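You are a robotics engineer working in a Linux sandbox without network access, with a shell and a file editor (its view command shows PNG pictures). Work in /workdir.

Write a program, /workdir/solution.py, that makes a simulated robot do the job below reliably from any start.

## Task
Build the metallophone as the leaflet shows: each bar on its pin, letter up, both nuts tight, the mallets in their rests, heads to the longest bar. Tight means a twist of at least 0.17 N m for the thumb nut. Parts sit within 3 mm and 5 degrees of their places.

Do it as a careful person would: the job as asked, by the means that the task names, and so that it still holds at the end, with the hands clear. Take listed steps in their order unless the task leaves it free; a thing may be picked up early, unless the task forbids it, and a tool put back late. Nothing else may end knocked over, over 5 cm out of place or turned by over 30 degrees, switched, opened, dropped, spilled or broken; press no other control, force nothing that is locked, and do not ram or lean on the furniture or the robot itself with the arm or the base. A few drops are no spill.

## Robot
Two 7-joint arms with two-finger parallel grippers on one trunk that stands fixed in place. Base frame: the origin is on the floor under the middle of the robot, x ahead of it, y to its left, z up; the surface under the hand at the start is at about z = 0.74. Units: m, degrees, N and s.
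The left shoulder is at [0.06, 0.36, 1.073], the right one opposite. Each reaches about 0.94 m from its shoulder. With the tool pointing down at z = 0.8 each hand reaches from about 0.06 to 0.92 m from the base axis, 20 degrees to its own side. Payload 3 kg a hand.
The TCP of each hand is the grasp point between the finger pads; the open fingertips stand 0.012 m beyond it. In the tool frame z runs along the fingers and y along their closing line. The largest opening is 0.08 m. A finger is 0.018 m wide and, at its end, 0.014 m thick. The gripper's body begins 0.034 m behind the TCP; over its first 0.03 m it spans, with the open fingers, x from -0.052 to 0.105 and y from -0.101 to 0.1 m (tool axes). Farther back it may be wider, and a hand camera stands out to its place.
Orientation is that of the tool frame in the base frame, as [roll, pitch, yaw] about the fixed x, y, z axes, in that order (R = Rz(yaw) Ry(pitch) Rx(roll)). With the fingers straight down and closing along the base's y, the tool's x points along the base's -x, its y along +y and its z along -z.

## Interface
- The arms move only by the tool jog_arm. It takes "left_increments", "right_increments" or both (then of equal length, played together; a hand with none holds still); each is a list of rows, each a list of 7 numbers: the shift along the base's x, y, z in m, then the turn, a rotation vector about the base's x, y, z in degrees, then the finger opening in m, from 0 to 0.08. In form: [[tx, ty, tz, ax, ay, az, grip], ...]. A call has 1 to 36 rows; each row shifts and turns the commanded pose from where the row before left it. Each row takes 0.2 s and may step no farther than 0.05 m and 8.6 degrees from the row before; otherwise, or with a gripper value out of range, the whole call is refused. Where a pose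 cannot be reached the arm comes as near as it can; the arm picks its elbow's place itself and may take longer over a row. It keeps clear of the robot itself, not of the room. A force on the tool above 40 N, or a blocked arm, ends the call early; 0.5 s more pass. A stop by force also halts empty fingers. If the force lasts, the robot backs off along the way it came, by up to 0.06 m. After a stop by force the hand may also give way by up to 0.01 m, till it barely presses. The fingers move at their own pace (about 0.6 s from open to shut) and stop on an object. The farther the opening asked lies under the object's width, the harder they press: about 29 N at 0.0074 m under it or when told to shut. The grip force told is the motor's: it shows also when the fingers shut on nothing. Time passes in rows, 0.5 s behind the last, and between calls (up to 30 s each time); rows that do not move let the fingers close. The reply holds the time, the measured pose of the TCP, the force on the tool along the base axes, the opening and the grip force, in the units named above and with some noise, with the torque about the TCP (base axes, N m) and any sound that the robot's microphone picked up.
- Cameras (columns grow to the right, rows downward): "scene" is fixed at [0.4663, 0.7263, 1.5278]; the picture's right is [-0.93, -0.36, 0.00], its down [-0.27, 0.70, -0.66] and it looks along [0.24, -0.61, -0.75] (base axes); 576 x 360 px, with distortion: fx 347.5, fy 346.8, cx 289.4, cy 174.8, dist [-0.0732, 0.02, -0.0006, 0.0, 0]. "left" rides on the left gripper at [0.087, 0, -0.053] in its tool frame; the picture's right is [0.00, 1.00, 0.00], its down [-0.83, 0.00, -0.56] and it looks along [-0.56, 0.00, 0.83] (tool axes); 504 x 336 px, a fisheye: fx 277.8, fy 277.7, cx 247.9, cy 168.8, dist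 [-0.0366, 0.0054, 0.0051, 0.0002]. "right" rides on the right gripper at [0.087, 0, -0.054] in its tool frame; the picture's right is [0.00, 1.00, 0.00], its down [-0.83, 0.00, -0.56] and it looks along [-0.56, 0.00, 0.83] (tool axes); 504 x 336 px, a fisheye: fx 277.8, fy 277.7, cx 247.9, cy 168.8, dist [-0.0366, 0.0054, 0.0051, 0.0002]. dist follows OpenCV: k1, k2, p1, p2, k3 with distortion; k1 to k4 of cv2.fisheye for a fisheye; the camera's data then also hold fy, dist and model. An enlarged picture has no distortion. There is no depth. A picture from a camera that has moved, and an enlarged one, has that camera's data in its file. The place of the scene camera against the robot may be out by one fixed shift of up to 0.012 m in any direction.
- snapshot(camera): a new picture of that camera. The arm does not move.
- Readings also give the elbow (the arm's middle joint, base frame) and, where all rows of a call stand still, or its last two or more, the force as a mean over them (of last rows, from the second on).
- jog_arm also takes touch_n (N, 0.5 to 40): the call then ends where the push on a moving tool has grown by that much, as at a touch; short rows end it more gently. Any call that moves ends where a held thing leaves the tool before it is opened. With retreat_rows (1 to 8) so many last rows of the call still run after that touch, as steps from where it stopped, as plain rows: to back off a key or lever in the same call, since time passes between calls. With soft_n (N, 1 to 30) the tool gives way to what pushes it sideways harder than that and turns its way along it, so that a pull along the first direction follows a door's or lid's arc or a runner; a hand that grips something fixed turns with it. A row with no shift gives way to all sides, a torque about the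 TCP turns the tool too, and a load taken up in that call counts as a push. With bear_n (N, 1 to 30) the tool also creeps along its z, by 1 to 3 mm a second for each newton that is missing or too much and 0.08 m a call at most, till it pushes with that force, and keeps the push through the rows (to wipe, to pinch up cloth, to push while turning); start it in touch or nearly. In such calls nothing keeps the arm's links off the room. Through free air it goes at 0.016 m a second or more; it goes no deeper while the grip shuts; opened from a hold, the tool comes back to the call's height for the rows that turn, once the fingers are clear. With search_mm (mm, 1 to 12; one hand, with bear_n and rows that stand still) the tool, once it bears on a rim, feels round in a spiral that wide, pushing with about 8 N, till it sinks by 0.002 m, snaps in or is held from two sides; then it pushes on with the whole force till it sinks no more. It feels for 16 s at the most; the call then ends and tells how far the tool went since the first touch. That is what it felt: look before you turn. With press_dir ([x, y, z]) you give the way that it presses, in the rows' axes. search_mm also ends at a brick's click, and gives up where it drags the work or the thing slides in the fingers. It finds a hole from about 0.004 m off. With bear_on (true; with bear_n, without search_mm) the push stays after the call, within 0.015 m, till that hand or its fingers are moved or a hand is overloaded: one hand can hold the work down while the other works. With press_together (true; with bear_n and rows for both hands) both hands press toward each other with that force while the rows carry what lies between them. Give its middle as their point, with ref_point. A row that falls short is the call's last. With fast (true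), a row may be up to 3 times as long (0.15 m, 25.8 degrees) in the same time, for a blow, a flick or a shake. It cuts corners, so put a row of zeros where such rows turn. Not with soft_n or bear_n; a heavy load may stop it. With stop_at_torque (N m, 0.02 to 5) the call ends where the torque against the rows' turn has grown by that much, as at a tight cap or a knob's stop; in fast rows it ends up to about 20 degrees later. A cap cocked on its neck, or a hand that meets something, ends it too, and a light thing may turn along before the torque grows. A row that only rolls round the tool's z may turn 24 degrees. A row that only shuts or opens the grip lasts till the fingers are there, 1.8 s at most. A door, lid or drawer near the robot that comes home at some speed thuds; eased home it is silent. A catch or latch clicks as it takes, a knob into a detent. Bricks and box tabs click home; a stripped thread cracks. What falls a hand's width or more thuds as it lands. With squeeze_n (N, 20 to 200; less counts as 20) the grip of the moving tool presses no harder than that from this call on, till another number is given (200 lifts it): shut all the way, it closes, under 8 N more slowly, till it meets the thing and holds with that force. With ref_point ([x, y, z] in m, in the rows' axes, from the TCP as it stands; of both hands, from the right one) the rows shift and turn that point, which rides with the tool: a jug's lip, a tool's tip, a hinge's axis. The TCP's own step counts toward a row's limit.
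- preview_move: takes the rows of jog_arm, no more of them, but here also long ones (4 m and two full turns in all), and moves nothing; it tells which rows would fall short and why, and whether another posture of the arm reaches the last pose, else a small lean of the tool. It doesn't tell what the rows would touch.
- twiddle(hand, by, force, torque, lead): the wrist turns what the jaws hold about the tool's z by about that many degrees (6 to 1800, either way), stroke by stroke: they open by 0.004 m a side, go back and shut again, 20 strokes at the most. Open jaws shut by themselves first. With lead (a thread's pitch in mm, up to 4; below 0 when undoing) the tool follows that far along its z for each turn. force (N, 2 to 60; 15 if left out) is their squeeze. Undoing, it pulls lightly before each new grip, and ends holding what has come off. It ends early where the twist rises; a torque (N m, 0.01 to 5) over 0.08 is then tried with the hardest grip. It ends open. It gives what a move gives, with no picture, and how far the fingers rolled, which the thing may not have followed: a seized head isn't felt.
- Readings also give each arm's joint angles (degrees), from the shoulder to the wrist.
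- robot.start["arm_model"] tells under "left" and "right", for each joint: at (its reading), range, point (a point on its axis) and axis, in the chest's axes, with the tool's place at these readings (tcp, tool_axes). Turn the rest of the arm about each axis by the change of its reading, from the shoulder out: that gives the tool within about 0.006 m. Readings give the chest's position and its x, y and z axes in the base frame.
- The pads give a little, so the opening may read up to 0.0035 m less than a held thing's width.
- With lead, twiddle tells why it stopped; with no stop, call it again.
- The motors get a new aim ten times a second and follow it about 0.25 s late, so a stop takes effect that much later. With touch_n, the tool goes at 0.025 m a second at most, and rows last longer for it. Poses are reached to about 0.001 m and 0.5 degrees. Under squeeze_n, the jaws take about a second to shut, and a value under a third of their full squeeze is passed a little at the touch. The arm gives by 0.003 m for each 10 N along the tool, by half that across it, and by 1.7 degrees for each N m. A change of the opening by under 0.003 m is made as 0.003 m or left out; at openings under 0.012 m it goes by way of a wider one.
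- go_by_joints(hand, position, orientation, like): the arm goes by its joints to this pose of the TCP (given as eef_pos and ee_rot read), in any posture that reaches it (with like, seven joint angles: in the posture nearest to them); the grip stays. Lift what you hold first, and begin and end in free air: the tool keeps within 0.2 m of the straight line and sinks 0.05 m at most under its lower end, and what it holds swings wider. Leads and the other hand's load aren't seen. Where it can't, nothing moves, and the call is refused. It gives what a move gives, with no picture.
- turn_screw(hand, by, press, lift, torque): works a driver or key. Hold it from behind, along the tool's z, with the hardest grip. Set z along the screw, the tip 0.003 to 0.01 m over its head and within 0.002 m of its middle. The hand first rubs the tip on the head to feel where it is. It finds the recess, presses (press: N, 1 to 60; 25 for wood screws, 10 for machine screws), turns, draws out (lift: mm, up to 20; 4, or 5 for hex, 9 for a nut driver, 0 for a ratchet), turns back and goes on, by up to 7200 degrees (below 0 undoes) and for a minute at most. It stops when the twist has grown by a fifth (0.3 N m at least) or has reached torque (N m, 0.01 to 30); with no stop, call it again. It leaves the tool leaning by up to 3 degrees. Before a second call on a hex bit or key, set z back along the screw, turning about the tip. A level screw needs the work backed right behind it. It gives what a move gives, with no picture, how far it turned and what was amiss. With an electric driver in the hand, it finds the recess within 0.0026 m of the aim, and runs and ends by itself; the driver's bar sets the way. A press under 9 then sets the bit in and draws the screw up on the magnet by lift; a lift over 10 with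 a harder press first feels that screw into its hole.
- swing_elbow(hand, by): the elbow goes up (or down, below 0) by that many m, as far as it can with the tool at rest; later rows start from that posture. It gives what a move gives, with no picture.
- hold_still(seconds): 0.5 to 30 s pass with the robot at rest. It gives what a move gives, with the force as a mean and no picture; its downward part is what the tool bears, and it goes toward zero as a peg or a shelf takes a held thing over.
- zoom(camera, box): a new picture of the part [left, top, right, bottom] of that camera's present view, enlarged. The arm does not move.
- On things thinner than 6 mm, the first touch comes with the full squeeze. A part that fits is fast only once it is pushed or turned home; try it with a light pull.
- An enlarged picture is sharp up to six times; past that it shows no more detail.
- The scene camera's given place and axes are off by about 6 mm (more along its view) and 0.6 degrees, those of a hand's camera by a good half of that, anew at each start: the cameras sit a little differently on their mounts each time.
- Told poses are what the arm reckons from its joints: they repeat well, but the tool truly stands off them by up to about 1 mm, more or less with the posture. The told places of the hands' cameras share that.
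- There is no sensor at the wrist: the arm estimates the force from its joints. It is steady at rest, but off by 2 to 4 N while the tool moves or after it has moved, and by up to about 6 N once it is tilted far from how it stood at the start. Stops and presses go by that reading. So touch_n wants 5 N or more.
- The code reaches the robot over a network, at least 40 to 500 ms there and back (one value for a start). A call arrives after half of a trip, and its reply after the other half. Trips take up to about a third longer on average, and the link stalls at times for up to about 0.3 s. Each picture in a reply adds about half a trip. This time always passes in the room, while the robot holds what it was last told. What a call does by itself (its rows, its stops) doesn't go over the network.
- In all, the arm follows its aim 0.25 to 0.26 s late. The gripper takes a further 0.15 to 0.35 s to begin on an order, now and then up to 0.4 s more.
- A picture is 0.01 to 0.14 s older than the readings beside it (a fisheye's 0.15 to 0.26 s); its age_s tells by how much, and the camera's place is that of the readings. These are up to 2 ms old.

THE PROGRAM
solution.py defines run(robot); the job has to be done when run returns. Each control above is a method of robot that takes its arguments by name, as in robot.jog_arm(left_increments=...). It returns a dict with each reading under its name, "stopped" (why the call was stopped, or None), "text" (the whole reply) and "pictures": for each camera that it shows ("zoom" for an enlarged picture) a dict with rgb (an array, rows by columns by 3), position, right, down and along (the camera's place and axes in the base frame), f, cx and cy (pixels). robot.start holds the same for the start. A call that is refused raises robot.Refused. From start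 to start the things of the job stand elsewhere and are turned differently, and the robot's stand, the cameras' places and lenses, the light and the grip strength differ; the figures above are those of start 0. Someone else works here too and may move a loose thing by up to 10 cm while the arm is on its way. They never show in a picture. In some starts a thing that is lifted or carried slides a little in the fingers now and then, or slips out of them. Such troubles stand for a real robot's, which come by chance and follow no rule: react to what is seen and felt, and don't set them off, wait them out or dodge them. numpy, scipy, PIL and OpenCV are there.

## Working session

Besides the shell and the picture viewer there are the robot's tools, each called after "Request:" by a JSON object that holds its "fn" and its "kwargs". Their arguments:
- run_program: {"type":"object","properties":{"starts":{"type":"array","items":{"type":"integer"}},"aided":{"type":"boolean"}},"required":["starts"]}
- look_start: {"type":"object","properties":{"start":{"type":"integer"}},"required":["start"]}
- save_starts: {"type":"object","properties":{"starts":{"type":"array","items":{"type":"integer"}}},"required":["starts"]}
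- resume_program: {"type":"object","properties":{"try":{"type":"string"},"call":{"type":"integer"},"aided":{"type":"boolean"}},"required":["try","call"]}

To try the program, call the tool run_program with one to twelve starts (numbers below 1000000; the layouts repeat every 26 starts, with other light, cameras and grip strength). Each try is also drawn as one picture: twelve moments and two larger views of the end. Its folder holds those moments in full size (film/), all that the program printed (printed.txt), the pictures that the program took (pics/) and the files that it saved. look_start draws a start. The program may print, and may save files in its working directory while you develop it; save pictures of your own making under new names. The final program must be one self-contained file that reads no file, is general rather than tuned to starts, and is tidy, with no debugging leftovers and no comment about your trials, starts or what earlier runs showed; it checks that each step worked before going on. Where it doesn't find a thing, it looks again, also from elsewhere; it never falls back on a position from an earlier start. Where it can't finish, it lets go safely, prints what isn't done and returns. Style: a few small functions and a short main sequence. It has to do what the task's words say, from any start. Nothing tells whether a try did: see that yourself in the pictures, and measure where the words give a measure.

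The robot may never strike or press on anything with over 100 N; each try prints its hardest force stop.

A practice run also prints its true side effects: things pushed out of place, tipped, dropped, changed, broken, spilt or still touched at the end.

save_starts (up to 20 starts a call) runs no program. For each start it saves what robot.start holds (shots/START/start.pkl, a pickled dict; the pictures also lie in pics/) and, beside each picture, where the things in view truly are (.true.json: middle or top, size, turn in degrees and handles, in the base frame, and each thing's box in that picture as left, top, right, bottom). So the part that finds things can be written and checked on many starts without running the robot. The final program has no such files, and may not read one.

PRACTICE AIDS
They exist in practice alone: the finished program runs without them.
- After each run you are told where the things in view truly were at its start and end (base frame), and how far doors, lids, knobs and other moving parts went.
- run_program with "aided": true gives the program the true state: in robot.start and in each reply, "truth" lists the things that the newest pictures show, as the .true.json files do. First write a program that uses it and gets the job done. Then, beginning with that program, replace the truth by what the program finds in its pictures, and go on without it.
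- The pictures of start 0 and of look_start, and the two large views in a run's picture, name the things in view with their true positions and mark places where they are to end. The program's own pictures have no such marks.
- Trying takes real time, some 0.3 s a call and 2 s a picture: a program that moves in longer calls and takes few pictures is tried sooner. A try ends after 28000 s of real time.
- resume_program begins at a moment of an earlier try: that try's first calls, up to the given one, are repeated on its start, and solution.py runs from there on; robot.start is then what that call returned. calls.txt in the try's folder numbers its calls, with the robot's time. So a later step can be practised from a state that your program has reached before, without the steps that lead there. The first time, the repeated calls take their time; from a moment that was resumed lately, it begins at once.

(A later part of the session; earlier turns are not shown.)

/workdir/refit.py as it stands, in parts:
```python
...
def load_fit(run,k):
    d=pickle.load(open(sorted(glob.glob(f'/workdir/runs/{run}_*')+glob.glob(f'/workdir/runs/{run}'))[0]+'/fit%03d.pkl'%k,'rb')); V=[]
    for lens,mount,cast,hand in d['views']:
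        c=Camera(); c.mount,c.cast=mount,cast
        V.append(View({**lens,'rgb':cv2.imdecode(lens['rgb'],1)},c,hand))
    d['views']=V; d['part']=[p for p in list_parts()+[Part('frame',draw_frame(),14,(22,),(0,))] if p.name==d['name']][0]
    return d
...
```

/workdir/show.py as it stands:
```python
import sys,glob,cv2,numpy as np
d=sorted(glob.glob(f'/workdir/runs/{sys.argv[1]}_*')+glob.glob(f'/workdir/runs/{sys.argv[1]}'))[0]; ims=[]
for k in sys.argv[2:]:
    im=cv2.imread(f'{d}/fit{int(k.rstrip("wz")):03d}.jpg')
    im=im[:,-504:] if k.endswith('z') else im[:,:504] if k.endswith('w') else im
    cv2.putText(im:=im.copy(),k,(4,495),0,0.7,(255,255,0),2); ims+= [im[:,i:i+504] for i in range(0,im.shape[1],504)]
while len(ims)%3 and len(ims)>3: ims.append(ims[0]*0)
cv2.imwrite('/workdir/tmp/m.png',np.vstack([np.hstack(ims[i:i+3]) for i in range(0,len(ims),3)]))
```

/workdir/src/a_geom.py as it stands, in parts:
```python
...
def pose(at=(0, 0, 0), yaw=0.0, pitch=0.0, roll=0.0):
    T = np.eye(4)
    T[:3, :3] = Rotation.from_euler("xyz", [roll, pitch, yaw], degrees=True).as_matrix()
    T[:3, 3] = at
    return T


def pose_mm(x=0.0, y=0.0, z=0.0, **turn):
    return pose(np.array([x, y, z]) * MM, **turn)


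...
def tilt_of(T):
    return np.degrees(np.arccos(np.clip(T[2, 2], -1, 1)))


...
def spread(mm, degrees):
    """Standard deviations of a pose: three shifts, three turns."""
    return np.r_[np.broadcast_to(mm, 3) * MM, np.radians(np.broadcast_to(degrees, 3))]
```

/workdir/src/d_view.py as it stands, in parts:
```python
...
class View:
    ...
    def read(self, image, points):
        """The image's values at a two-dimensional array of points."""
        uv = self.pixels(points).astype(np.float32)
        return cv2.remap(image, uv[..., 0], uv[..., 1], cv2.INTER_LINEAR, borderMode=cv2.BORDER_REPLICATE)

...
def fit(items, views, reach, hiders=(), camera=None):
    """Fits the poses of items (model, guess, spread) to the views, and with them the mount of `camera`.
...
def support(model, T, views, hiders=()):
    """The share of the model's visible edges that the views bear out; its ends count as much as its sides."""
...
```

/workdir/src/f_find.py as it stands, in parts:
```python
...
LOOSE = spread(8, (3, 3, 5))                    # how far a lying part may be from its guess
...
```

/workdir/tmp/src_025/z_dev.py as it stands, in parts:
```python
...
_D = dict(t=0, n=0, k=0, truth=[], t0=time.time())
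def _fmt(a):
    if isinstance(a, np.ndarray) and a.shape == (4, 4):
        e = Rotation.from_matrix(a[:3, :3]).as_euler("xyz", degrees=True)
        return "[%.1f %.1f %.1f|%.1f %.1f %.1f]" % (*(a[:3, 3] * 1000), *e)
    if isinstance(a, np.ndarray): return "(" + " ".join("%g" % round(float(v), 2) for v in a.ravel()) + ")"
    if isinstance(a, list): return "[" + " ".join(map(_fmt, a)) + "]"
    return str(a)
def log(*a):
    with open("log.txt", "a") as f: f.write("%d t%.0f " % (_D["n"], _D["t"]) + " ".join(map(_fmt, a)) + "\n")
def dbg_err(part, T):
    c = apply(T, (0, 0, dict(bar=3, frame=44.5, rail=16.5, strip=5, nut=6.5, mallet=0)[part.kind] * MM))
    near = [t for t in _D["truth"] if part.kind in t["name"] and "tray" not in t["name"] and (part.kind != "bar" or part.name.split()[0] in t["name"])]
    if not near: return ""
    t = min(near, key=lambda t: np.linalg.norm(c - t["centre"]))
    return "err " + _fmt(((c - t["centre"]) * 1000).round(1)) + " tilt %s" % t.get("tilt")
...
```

```bash
cd /workdir && cat runs/028_start5/log.txt | cut -c1-420
```

```text
626 t1149 open fwd mean -0.151 [-0.28 -0.09 0.04 -0.08 -0.23 -0.12 -0.19 -0.16 -0.1 -0.09 -0.29 -0.21 -0.19 -0.14 -0.12 -0.23 -0.27 -0.2 -0.32 -0.32 -0.21 -0.09 -0.17 -0.08 -0.03 -0.04 -0.19 -0.17 -0.08 -0.04 -0.01 -0.13 -0.2 -0.09 -0.01 -0.25 -0.09 -0.09 -0.17 -0.09 -0.1 -0.32 -0.14 -0.21 -0.22 -0.15]
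672 t1185 open back mean -0.14 [-0.1 -0.06 -0.21 -0.16 -0.12 -0.08 -0.06 0.02 -0.05 -0.06 -0.06 -0.22 -0.26 -0.04 -0.05 -0.14 -0.25 -0.18 -0.17 -0.15 -0.23 -0.24 -0.09 -0.11 -0.14 -0.13 -0.1 -0.21 -0.2 -0.17 -0.13 -0.19 -0.25 -0.09 -0.15 -0.1 -0.2 -0.19 -0.16 -0.22 -0.2 -0.09 -0.21 -0.18 -0.01 -0.04]
675 t1187 grip 19.4 -85.0
737 t1224 shut fwd mean -0.007 [-0.12 0.08 0.09 0.13 0.17 0.15 0.09 0.04 0.01 -0.05 -0.19 -0.04 -0.07 -0.03 0.06 -0.03 -0.1 -0.05 -0.09 -0.01 -0.05 -0.05 -0.11 -0.14 0.0 0.02 0.09 0.17 0.02 0.01 0.0 0.05 -0.01 0.13 0.08 0.02 -0.03 -0.08 -0.07 -0.09 -0.16 0.01 -0.05 -0.18 0.06 0.01]
737 t1224    w [22.9 22.9 22.9 22.9 23.2 23.5 23.5 23.8 23.8 24.1 24.1 24.1 24.4 24.4 24.4 24.4 24.1 24.1 24.1 23.8 23.5 23.5 23.2 22.9 22.9 22.9 22.9 23.2 23.2 23.5 23.8 23.8 24.1 24.1 24.1 24.4 24.4 24.4 24.4 24.1 24.1 24.1 23.8 23.8 23.5 23.2]
737 t1224    yaw [-85.0 -86.0 -87.0 -87.0 -87.0 -87.0 -87.0 -87.0 -87.0 -88.0 -88.0 -89.0 -89.0 -89.0 -89.0 -89.0]
806 t1263 shut back mean -0.262 [-0.28 -0.49 -0.5 -0.44 -0.43 -0.31 -0.21 -0.2 -0.25 -0.3 -0.33 -0.35 -0.26 -0.28 -0.11 -0.23 -0.34 -0.2 -0.17 0.0 -0.39 -0.52 -0.53 -0.32 -0.23 -0.25 -0.21 -0.29 -0.28 -0.2 -0.16 -0.23 -0.37 -0.24 -0.1 -0.17 -0.26 -0.08 -0.07 -0.12 -0.18 -0.26 -0.25 -0.3 -0.17 -0.2]
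806 t1263    w [23.5 23.5 23.8 23.8 24.1 24.1 24.1 24.4 24.4 24.4 24.4 24.1 24.1 24.1 23.8 23.8 23.5 23.2 22.9 22.9 22.6 22.9 22.6 22.6 22.6 22.6 22.6 22.9 22.6 22.6 22.9 22.6 22.6 22.6 22.6 22.6 22.6 22.6 22.6 22.6 22.6 22.6 22.6 22.6 22.6 22.6]
806 t1263    yaw [-89.0 -88.0 -88.0 -88.0 -87.0 -87.0 -87.0 -87.0 -87.0 -87.0 -87.0 -85.0 -81.0 -77.0 -73.0 -69.0 -65.0 -61.0 -56.0 -52.0 -48.0 -44.0 -40.0]
875 t1301 shut fwd mean -0.018 [-0.16 -0.13 -0.26 -0.13 -0.14 -0.15 -0.23 -0.03 0.0 -0.05 -0.18 -0.23 -0.11 -0.06 0.1 0.17 0.04 0.13 0.15 0.14 0.12 0.15 0.02 0.2 0.11 0.16 0.03 -0.13 0.01 0.12 -0.02 0.08 0.16 0.21 -0.04 0.0 -0.13 -0.19 -0.11 -0.02 0.03 -0.03 0.0 -0.01 -0.24 -0.19]
875 t1301    w [22.6 22.6 22.6 22.6 22.6 22.6 22.6 22.6 22.6 22.6 22.6 22.6 22.6 22.6 22.6 22.6 22.6 22.6 22.6 22.6 22.6 22.6 22.6 22.9 22.9 22.9 23.2 23.5 23.8 23.8 24.1 24.1 24.1 24.4 24.4 24.4 24.4 24.4 24.1 24.1 24.1 23.8 23.5 23.2 22.9 22.9]
875 t1301    yaw [-40.0 -44.0 -48.0 -52.0 -56.0 -60.0 -64.0 -67.0 -71.0 -74.0 -78.0 -81.0 -84.0 -84.0 -85.0 -85.0 -85.0 -85.0 -85.0 -85.0 -85.0 -85.0 -85.0]
```

```bash
cd /workdir && cat > tmp/x.py <<'E'
import os; os.environ['OMP_NUM_THREADS']=os.environ['OPENBLAS_NUM_THREADS']='1'
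from t_asm import *
np.set_printoptions(precision=1,suppress=True,linewidth=170)
L=open('runs/027_start5/log.txt').read()
ks=[int(k) for k in re.findall(r'fit#(\d+) thumb nut .*tilt 28',L)]
for run,k in [('027_start5',k) for k in ks]+[('027_start3',149),('027_start3',150),('027_start5',140)]:
    d=load_fit(run,k); p=d['part']; dev._D['truth']=d['truth']
    if p.kind!='nut': continue
    G=d['guess']; print(k,'guess',dev.dbg_err(p,G))
    if abs(G[2,3]-0.745)>0.02: continue
    for tag,starts in (('loose',[(G,LOOSE,r) for r in (6,20)]),('wide',[(G,spread(8,(25,25,5)),r) for r in (6,20)]),
        ('ring',[(G@pose_mm(z=6.5,yaw=a)@pose(pitch=22)@pose_mm(z=-6.5,yaw=-a),spread(8,(10,10,5)),9) for a in range(0,360,60)])):
        for st in starts:
            T=fit([(p.model,st[0],st[1])],d['views'],st[2],d['hiders'])[0]
            s=support(p.model,T,d['views'],d['hiders'])
            if tag!='ring' or s>.5: print('    ',tag,st[2],round(s,2),dev._fmt(T),round(tilt_of(T)),dev.dbg_err(p,T))
E
time python3 - < tmp/x.py
```

```text
152 guess err (-3.5 1.4 2.4) tilt 28
     loose 6 0.31 [559.6 -324.5 737.3|0.3 -0.2 -0.0] 0 err (-2.4 4.5 -5.2) tilt 28
     loose 20 0.31 [559.6 -324.5 737.2|0.2 -0.2 -0.0] 0 err (-2.4 4.5 -5.3) tilt 28
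     wide 6 0.36 [557.6 -325.4 738.1|-6.0 22.2 -1.1] 23 err (-2 4.2 -4.9) tilt 28
     wide 20 0.56 [559.7 -326.5 743.9|26.0 -0.2 -0.3] 26 err (-2.4 -0.3 0.7) tilt 28
     ring 9 0.82 [563.7 -329.7 742.9|-4.8 -27.8 0.3] 28 err (-1.3 -0.1 -0.3) tilt 28
     ring 9 0.52 [558.9 -326.4 744.1|26.4 4.8 -0.7] 27 err (-2.7 -0.3 0.9) tilt 28
153 guess err (1.6 -29.2 48.6) tilt 28
154 guess err (2.3 -30.3 42.8) tilt 28
155 guess err (-2.8 2.3 1.7) tilt 28
     loose 6 0.36 [560.5 -334.3 735.2|-0.0 0.2 -0.0] 0 err (-1.5 -5.3 -7.3) tilt 28
     loose 20 0.34 [560.5 -334.3 735.2|-0.0 0.1 -0.0] 0 err (-1.5 -5.3 -7.3) tilt 28
     wide 6 0.67 [560.7 -331.2 744.4|-28.8 -1.6 1.0] 29 err (-1.5 0.9 1.1) tilt 28
     wide 20 0.82 [564.1 -330.3 742.1|-7.2 -26.8 1.9] 28 err (-0.8 -0.6 -1.1) tilt 28
     ring 9 0.61 [559.3 -331.4 744.1|-28.0 6.6 0.1] 29 err (-2.1 0.7 0.8) tilt 28
     ring 9 0.61 [561.0 -331.5 744.1|-28.8 -4.8 -0.8] 29 err (-1.4 0.7 0.8) tilt 28
     ring 9 0.77 [564.2 -329.0 743.8|-5.3 -27.3 0.4] 28 err (-0.7 0.6 0.5) tilt 28
156 guess err (-3 2 3.2) tilt 28
     loose 6 0.3 [562.4 -326.0 738.6|0.2 -0.5 -0.0] 1 err (0.3 3 -3.9) tilt 28
     loose 20 0.28 [562.5 -325.9 738.3|0.2 -0.6 -0.0] 1 err (0.4 3.1 -4.2) tilt 28
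     wide 6 0.56 [561.1 -327.6 745.6|22.4 -14.3 -2.5] 26 err (-2.5 -1 2.5) tilt 28
     wide 20 0.55 [560.5 -327.2 745.4|23.3 -11.6 -1.5] 26 err (-2.8 -0.8 2.3) tilt 28
     ring 9 0.75 [564.7 -326.7 739.3|-2.1 -25.3 0.0] 25 err (-0.1 2.5 -3.8) tilt 28
     ring 9 0.54 [561.1 -327.4 745.4|22.8 -14.0 -2.8] 27 err (-2.5 -0.9 2.3) tilt 28
157 guess err (-13 -25 46.5) tilt 28
158 guess err (0.5 -29.3 42.1) tilt 28
159 guess err (-7.6 -17.9 27.9) tilt 28
160 guess err (-0.5 -21.8 28.5) tilt 28
161 guess err (2.2 -31.9 47.2) tilt 28
162 guess err (1.8 -2 -0.3) tilt 28
     loose 6 0.28 [558.2 -327.9 741.2|-1.0 -0.1 0.0] 1 err (-3.8 1.2 -1.3) tilt 28
     loose 20 0.26 [557.7 -326.7 740.2|-0.6 -0.3 0.0] 1 err (-4.3 2.4 -2.3) tilt 28
     wide 6 0.46 [561.0 -326.1 737.5|-15.3 -32.9 4.7] 36 err (-4.5 4.3 -6.2) tilt 28
     wide 20 0.46 [561.0 -326.1 737.5|-15.3 -32.9 4.7] 36 err (-4.5 4.3 -6.2) tilt 28
     ring 9 0.51 [560.5 -325.0 736.1|-9.8 -33.8 1.6] 35 err (-5.1 5 -7.5) tilt 28
149 guess err (-0.5 -1.7 -1.2) tilt 0
     loose 6 0.8 [609.0 528.7 744.2|0.1 -0.1 -0.0] 0 err (1 -2.3 -0.3) tilt 0
     loose 20 0.8 [609.0 528.7 744.2|0.1 -0.1 -0.0] 0 err (1 -2.3 -0.3) tilt 0
     wide 6 0.79 [609.1 528.2 743.6|-0.5 -0.3 0.0] 1 err (1 -2.7 -0.9) tilt 0
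     wide 20 0.34 [608.7 525.7 739.8|24.6 0.7 -0.1] 25 err (0.8 -8 -5.3) tilt 0
     ring 9 0.62 [607.9 523.8 738.3|-4.4 6.5 0.6] 8 err (0.7 -6.7 -6.2) tilt 0
     ring 9 0.66 [608.3 524.4 741.3|-9.5 3.5 0.1] 10 err (0.7 -5.6 -3.3) tilt 0
150 guess err (1 -2.3 -0.3) tilt 0
     loose 6 0.74 [608.9 527.7 742.7|-0.5 -0.1 0.0] 0 err (0.9 -3.2 -1.8) tilt 0
     loose 20 0.75 [608.9 527.7 742.6|-0.5 -0.1 0.0] 0 err (0.9 -3.2 -1.9) tilt 0
     wide 6 0.42 [608.7 526.4 740.9|10.6 1.5 0.2] 11 err (0.8 -5.8 -3.7) tilt 0
     wide 20 0.23 [609.5 525.4 741.1|34.3 -0.7 -0.2] 34 err (1.4 -9.3 -4.5) tilt 0
     ring 9 0.59 [608.5 524.2 739.9|-7.3 2.4 0.2] 8 err (0.8 -6 -4.6) tilt 0
     ring 9 0.66 [609.0 525.2 740.7|-5.3 -0.5 -0.7] 5 err (1 -5.2 -3.9) tilt 0
140 guess err (-0.3 -4.2 -4.1) tilt 7
     loose 6 0.73 [594.8 498.5 745.1|5.6 0.0 -0.0] 6 err (-0.2 -1.1 -0.4) tilt 7
     loose 20 0.72 [594.8 498.5 745.1|5.6 0.0 -0.0] 6 err (-0.2 -1.1 -0.4) tilt 7
     wide 6 0.29 [595.0 497.9 744.5|21.2 -3.3 -0.9] 21 err (-0.4 -3.5 -1.4) tilt 7
     wide 20 0.3 [595.0 497.9 744.5|21.2 -3.2 -0.9] 21 err (-0.4 -3.5 -1.4) tilt 7
real	0m16.172s
user	0m15.743s
sys	0m0.268s
```

```bash
cd /workdir && python3 - <<'E'
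from refit import *
d=load_fit('027_start3',150)
for t in d['truth']:
    if 'tray' in t['name'] or 'nut' in t['name']: print(t)
E
python3 show.py 027_start3 149 150 151; grep -h -A3 -E "choose thumb" runs/027*/log.txt | grep -E "gripped|blocked|STOP" | cut -c1-150
```

```text
{'name': 'thumb nut', 'centre': [0.608, 0.531, 0.751], 'size': [0.025, 0.025, 0.013], 'yaw': 180.0, 'tilt': 0, 'foot_top_z': [0.745, 0.758]}
{'name': 'thumb nut', 'centre': [0.58, -0.119, 0.751], 'size': [0.025, 0.025, 0.013], 'yaw': -152.0, 'tilt': 0, 'foot_top_z': [0.745, 0.758]}
{'name': 'pin rail tray', 'centre': [0.765, 0.453, 0.749], 'size': [0.215, 0.385, 0.018], 'yaw': -90.0, 'tilt': 0, 'foot_top_z': [0.74, 0.758]}
474 t1037 gripped 0.0243 [-0.4 -0.0 -13.2|-1.1 0.1 -90.0] (0.4 -0 -0.3 0.1 0 0) (-0.6 1.5 -0.7)
529 t1281 gripped 0.0236 [-0.1 -0.0 -13.7|-0.0 -0.0 90.1] (0.2 0 0.2 0 0.1 -0.1) (0 0.1 -1.6)
447 t910 gripped 0.024 [-0.3 -0.3 -13.4|-0.6 -0.1 -90.0] (0.2 0.3 -0.1 0.1 -0.2 -0) (-0.1 -0.3 -0.6)
510 t1188 gripped 0.024 [0.3 -0.2 -13.8|-0.2 0.3 89.9] (-0.3 0.1 0.3 0.1 0 0.1) (1.3 -0.7 -0.1)
537 t908 STOP jog_arm stopped in row 1 (left hand): the force on the tool passed its limit at 40 N (the readings are from after the stop); the command
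521 t889 STOP jog_arm stopped in row 8 (left hand): the force on the tool changed by as much as was asked; the c
```

View /workdir/tmp/m.png

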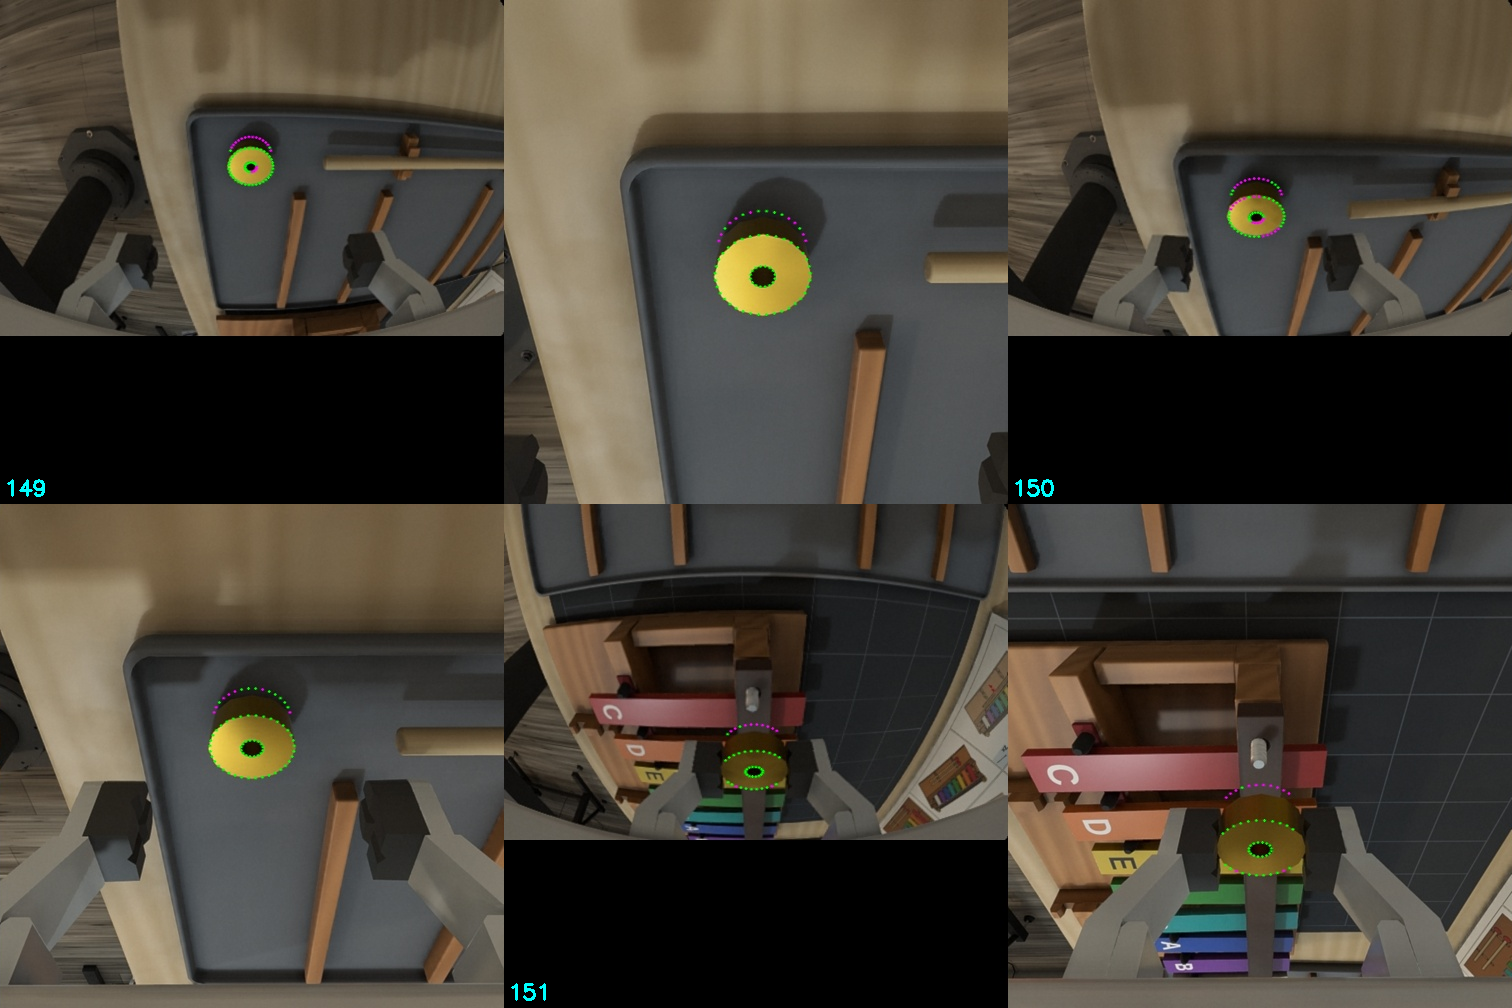

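```bash
cd /workdir && sh mk.sh && wc -l src/*.py solution.py && cat mk.sh && cat src/a_geom.py src/b_model.py src/c_parts.py
```

```text
    80 src/a_geom.py
   106 src/b_model.py
   125 src/c_parts.py
   211 src/d_view.py
   145 src/e_arm.py
   225 src/f_find.py
   348 src/g_job.py
    74 src/z_dev.py
  1314 solution.py
  2628 total
cd /workdir; cat src/[a-z]_*.py > solution.py; python3 -m pyflakes solution.py 2>/dev/null; python3 -c "import ast;ast.parse(open('solution.py').read())"
"""Builds the metallophone as its leaflet shows, with the two hand cameras as the only sensors of place.

Every part is an edge model that is fitted to pictures. A part's own axes are: x along it (toward
a bar's hole or a mallet's head), z up, origin in the middle of its underside. Poses are 4 x 4
matrices in the base frame, in metres; the drawings of the parts are in millimetres.
"""
from contextlib import suppress
from itertools import product

import cv2
import numpy as np
from scipy.spatial.transform import Rotation

MM = 1e-3
TABLE = 0.74
UP = np.array([0.0, 0.0, 1.0])


# ---------------------------------------------------------------- poses

def pose(at=(0, 0, 0), yaw=0.0, pitch=0.0, roll=0.0):
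    T = np.eye(4)
    T[:3, :3] = Rotation.from_euler("xyz", [roll, pitch, yaw], degrees=True).as_matrix()
    T[:3, 3] = at
    return T


def pose_mm(x=0.0, y=0.0, z=0.0, **turn):
    return pose(np.array([x, y, z]) * MM, **turn)


def twist(step):
    """The pose of a shift and a rotation vector (m, rad)."""
    T = pose(step[:3])
    T[:3, :3] = Rotation.from_rotvec(step[3:]).as_matrix()
    return T


def gap(A, B):
    """The shift and rotation vector that lead from A to B, in A's axes."""
    D = inv(A) @ B
    return np.r_[D[:3, 3], Rotation.from_matrix(D[:3, :3]).as_rotvec()]


def inv(T):
    return np.linalg.inv(T)


def apply(T, points):
    return np.asarray(points) @ T[:3, :3].T + T[:3, 3]


def raised(T, dz):
    return pose((0, 0, dz)) @ T


def yaw_of(T):
    return np.degrees(np.arctan2(T[1, 0], T[0, 0]))


def tilt_of(T):
    return np.degrees(np.arccos(np.clip(T[2, 2], -1, 1)))


def settled(T):
    """The pose made level, unless it truly leans."""
    return pose(T[:3, 3], yaw_of(T)) if tilt_of(T) < 4 else T


def wrap(angle):
    return (angle + 180) % 360 - 180


def unit(v):
    return v / (np.linalg.norm(v, axis=-1, keepdims=True) + 1e-12)


def spread(mm, degrees):
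    """Standard deviations of a pose: three shifts, three turns."""
    return np.r_[np.broadcast_to(mm, 3) * MM, np.radians(np.broadcast_to(degrees, 3))]


# ---------------------------------------------------------------- drawings of the parts

class Model:
    """A part as points along its edges, boxes that make up its bulk, and patches of its paint.

    An edge row holds: place, tangent, radius (of a round body's outline), the normals of the face
    that the edge bounds and of the face beyond it. `paint` tells the colour inside each edge.
    """

    def __init__(self):
        self.rows, self.paint, self.boxes, self.patches = np.zeros((0, 13)), np.zeros(0, object), [], []

    def add(self, paint, place, tangent, radius=0.0, face=(0, 0, 0), beyond=(0, 0, 0)):
        place = np.atleast_2d(place) * MM
        columns = [np.broadcast_to(v, (len(place), n)) for v, n in
                   ((unit(np.asarray(tangent, float)), 3), (radius * MM, 1), (face, 3), (beyond, 3))]
        self.rows = np.vstack([self.rows, np.hstack([place] + columns)])
        self.paint = np.r_[self.paint, [paint] * len(place)]

    def line(self, paint, a, b, step, **more):
        a, b = np.asarray(a, float), np.asarray(b, float)
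        n = max(4, round(np.linalg.norm(b - a) / step))
        self.add(paint, a + np.outer((np.arange(n) + 0.5) / n, b - a), b - a, **more)

    def solid(self, middle, size, yaw=0.0):
        self.boxes.append((pose_mm(*middle, yaw=yaw), np.array(size) * MM / 2))

    def box(self, paint, middle, size, yaw=0.0, step=4.0, flat=False):
        """A box; with `flat`, only the rim of its top."""
        self.solid(middle, size, yaw)
        axes = pose(yaw=yaw)[:3, :3].T
        sides = [(s * axes[i], size[i] / 2, i) for i in range(3) for s in (1, -1)]
        for face, depth, i in sides[4:5] if flat else sides:
            for beyond, width, j in sides:
                if i != j:
                    centre = middle + face * depth + beyond * width
                    half = np.cross(face, beyond) * size[3 - i - j] / 2
                    self.line(paint, centre - half, centre + half, step, face=face, beyond=-face if flat else beyond)

    def circle(self, paint, middle, radius, count=16, rim=None):
        """A level circle: a hole, or the "top" or "foot" rim of a cylinder."""
        turn = (np.arange(count) + 0.5) * 2 * np.pi / count
        out = np.c_[np.cos(turn), np.sin(turn), 0 * turn]
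        face, beyond = {None: (UP, -UP), "top": (UP, out), "foot": (out, -UP)}[rim]
        self.add(paint, middle + radius * out, np.cross(UP, out), face=face, beyond=beyond)

    def rod(self, paint, a, b, radius, step):
        self.line(paint, a, b, step, radius=radius)
        self.line(paint, b, a, step, radius=radius)

    def post(self, paint, x, y, foot, shoulder, tip, radius):
        """An upright cylinder with a tapered tip."""
        self.rod(paint, (x, y, foot), (x, y, shoulder), radius, 2.0)
        self.circle(paint, (x, y, foot), radius, 12, "foot")
        self.solid((x, y, (foot + tip) / 2), (1.4 * radius, 1.4 * radius, tip - foot))

    def ball(self, paint, middle, radius, count=32):
        turn = np.arange(count) * 2 * np.pi / count
        self.add(paint, np.tile(middle, (count, 1)), np.c_[np.cos(turn), np.sin(turn), 0 * turn], radius)
        self.solid(middle, [1.4 * radius] * 3)

    def patch(self, paint, middle, size, weight=1.0, yaw=0.0, margin=4.0):
        """A level patch to search for: for each of its four sides, spots just inside and just outside."""
        inner, outer = np.maximum(np.array(size) / 2 - margin, 1.5), np.array(size) / 2 + margin
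        long, short = np.linspace(-1, 1, 3 + int(size[0] ** 0.5 / 2)) * inner[0], np.array([-1, 0, 1]) * inner[1]
        sides = ([[[(x, s * edge[1], 0) for x in long] for edge in (inner, outer)] for s in (-1, 1)]
                 + [[[(s * edge[0], y, 0) for y in short] for edge in (inner, outer)] for s in (-1, 1)])
        T = pose_mm(*middle, yaw=yaw)
        self.patches.append((paint, T[2, 3], weight, [apply(T, np.array(side) * MM) for side in sides]))

    def solids(self, T):
        return [(T @ box, half) for box, half in self.boxes]

    def join(self, other, T):
        """Takes in another model that stands at T."""
        rows = other.rows.copy()
        for i in (0, 3, 7, 10):
            rows[:, i:i + 3] = rows[:, i:i + 3] @ T[:3, :3].T + T[:3, 3] * (i == 0)
        self.rows, self.paint = np.vstack([self.rows, rows]), np.r_[self.paint, other.paint]
        self.boxes += other.solids(T)

    def edges(self, T, view, hiders=()):
        """The edge points that show in the view: place, outward direction, paint, and whether on the outline."""
        R, eye = T[:3, :3].T, view.eye
        place, tangent = apply(T, self.rows[:, :3]), self.rows[:, 3:6] @ R
        sight = unit(place - eye)
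        out = unit(np.cross(sight, tangent))
        place = place + out * self.rows[:, 6:7]
        shows = view.shows(place, 6) & (np.sum(self.rows[:, 7:10] @ R * sight, 1) <= 0)
        outline = np.sum(self.rows[:, 10:13] @ R * sight, 1) >= 0
        for boxes, margin in ((view.hand, 2.0), (self.solids(T), -0.3), (hiders, 1.0)):
            shows[shows] = ~hidden(place[shows], eye, boxes, margin * MM)
        return place[shows], out[shows], self.paint[shows], outline[shows]


def hidden(points, eye, boxes, margin):
    """Whether the line from `eye` to each point runs through one of the boxes."""
    hit = np.zeros(len(points), bool)
    for T, half in boxes:
        start, ray = (eye - T[:3, 3]) @ T[:3, :3], (points - eye) @ T[:3, :3] + 1e-12
        a, b = (-half - margin - start) / ray, (half + margin - start) / ray
        enter, leave = np.minimum(a, b).max(1), np.maximum(a, b).min(1)
        hit |= (enter < leave) & (enter < 1) & (leave > 0)
    return hit


BARS = dict(red=150.0, orange=141.4, yellow=134.2, green=130.0, teal=122.6, blue=116.0, purple=109.0, white=106.0)
HOLE = 0.276                    # a bar's hole lies this share of its length from its middle
PITCH, STUD_X, STUD_Y = 38.0, 170.0, 72.0
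WALL_Y, WALL_SLOPE = 1.3, 0.091  # the frame's slanting front wall
WALL_YAW = np.degrees(np.arctan(WALL_SLOPE))


def draw_frame():
    """x runs from the longest bar's end to the shortest's, y toward the studs."""
    m = Model()
    m.box("wood", (0, 0, 5), (370, 220, 10), step=8)
    m.box("wood", (0, STUD_Y, 22), (370, 22, 24), step=8)
    m.box("wood", (0, WALL_Y, 27.5), (370, 14, 35), WALL_YAW, step=12, flat=True)
    m.box("felt", (0, WALL_Y, 46.5), (321.3, 10, 3), WALL_YAW, flat=True)
    for x in np.arange(-4, 5) * PITCH:
        m.post("black", x, WALL_Y + WALL_SLOPE * x, 48, 56, 60, 3.9)
    for end in (-1, 1):
        m.solid((end * 179, 35 + end * 8, 25), (12, 70 - end * 16, 30))
        m.solid((end * STUD_X, STUD_Y, 61.5), (4.2, 4.2, 55))
        m.rod("steel", (end * STUD_X, STUD_Y, 50), (end * STUD_X, STUD_Y, 87), 3.0, 2.0)
    for x in (-85, 50):
        m.box("wood", (x, -80, 17), (10, 58.8, 14), step=6)
        for y, width in ((-104.6, 5.5), (-80, 16.7), (-55.4, 5.5)):
            m.box("wood", (x, y, 28), (10, width, 8), flat=True)
    m.patch("wood", (0, 0, 15), (370, 220), 0.5, margin=14)
    m.patch("felt", (0, WALL_Y, 48), (321, 10), 0.5, WALL_YAW)
    return m


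def draw_rail():
    m = Model()
    m.box("wood", (0, 0, 5.4), (312, 18, 10.8))
    m.box("felt", (0, 0, 12.4), (312, 12, 3.2), flat=True)
    for end in (-1, 1):
        m.box("wood", (end * STUD_X, 0, 16.5), (28, 18, 33))
        m.circle("black", (end * STUD_X, 0, 33), 3.75)
        m.patch("wood", (end * STUD_X, 0, 28), (28, 18), 0.2)
    for x in (np.arange(8) - 3.5) * PITCH:
        m.post("black", x, 0, 14, 26, 29.5, 2.0)
    m.patch("felt", (0, 0, 14), (312, 12), 0.6)
    return m


def draw_strip():
    m = Model()
    m.box("walnut", (0, 0, 5), (368, 18, 10))
    for end in (-1, 1):
        m.circle("black", (end * STUD_X, 0, 10), 3.75)
    m.patch("walnut", (0, 0, 10), (368, 18))
    return m


def draw_bar(colour):
    m, length = Model(), BARS[colour]
    m.box(colour, (0, 0, 3), (length, 25, 6), step=3)
    m.circle("hole", (HOLE * length, 0, 6), 3.13)
    m.patch(colour, (0, 0, 6), (length, 25), margin=3.5)
    return m


def draw_nut():
    m = Model()
    m.circle("brass", (0, 0, 13), 12.3, 36, "top")
    m.circle("brass", (0, 0, 0), 12.3, 36, "foot")
    m.circle("hole", (0, 0, 13), 3.2)
    m.solid((0, 0, 6.5), (17, 17, 13))
    m.patch("brass", (0, 0, 10), (20, 20), margin=5)
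    return m


def draw_mallet():
    """The origin lies on the shaft's axis."""
    m = Model()
    m.rod("birch", (-115, 0, 0), (92, 0, 0), 4.0, 4.0)
    m.line("birch", (-115, 2, 3.7), (-115, -2, 3.7), 1.0)
    m.solid((-11.5, 0, 0), (207, 5.6, 5.6))
    m.ball("red", (104, 0, 0), 11.0)
    m.patch("red", (104, 0, 0), (19, 19), 0.6, margin=5)
    m.patch("birch", (-11, 0, 0), (208, 8), 0.4)
    return m


def draw_stud():
    m = Model()
    m.rod("steel", (0, 0, 1), (0, 0, 9.5), 3.05, 1.0)
    m.circle("steel", (0, 0, 0), 3.05, 16, "foot")
    m.circle("steel", (0, 0, 12), 2.0, 16, "top")
    return m


class Part:
    """A part: how it is held, where it belongs on the frame, and where it was last seen.

    Lengths are in mm. The fingertips go down to one of the heights `tips` at one of the places `holds`
    along it, the best first. It is lined up `hover` over its seat. `rest` is a place on the frame that
    both hands reach, `sights` are places along it that want a close look, `turns` leave it looking the same.
    """

    def __init__(self, name, model, width, tips, holds, seat=None, rest=None, hover=0, sights=(), turns=(0,)):
        self.name, self.model, self.width, self.tips, self.holds = name, model, width * MM, tips, holds
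        self.seat, self.rest, self.hover, self.sights, self.turns = seat, rest, hover * MM, sights, turns
        self.kind, self.pose, self.seated = name.split()[-1], None, False
        self.sure = 0.4 if self.kind in ("frame", "strip") else 0.5     # the least support of a true fit; their edges are faint


def list_parts():
    """In the leaflet's order."""
    on_rests, ends = pose_mm(0, -80, 32), (-STUD_X, STUD_X)
    parts = [Part("pin rail", draw_rail(), 18, (-6, 0.5), (19, -19, 57, -57, 95, -95), pose_mm(0, STUD_Y, 34), on_rests, 61,
                  turns=(0, 180))]
    for i, (colour, length) in enumerate(BARS.items()):
        seat = pose_mm((i - 3.5) * PITCH, STUD_Y - HOLE * length, 48, yaw=90)
        parts.append(Part(colour + " bar", draw_bar(colour), 25, (-1, 0.4, 2.5), (0, -12, 12, -25, 25), seat,
                          pose_mm(125, -78, 10, yaw=90), 20))
    parts.append(Part("keeper strip", draw_strip(), 18, (-6, 0.5, 4), (0, -30, 30, -60, 60), pose_mm(0, STUD_Y, 67), on_rests, 28,
                      ends, (0, 180)))
    for x in ends:
        parts.append(Part("thumb nut", draw_nut(), 24.5, (1.5, 8.5), (0,), pose_mm(x, STUD_Y, 77), pose_mm(120, -65, 10), 22,
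                          turns=range(0, 360, 30)))
    for y in (-65, -95):
        seat = pose_mm(0, y, 28, yaw=180)
        parts.append(Part("mallet", draw_mallet(), 8, (-10, -3.5), (30, 10, -10, -25, 55), seat, seat, 14, (104,)))
    return parts
```

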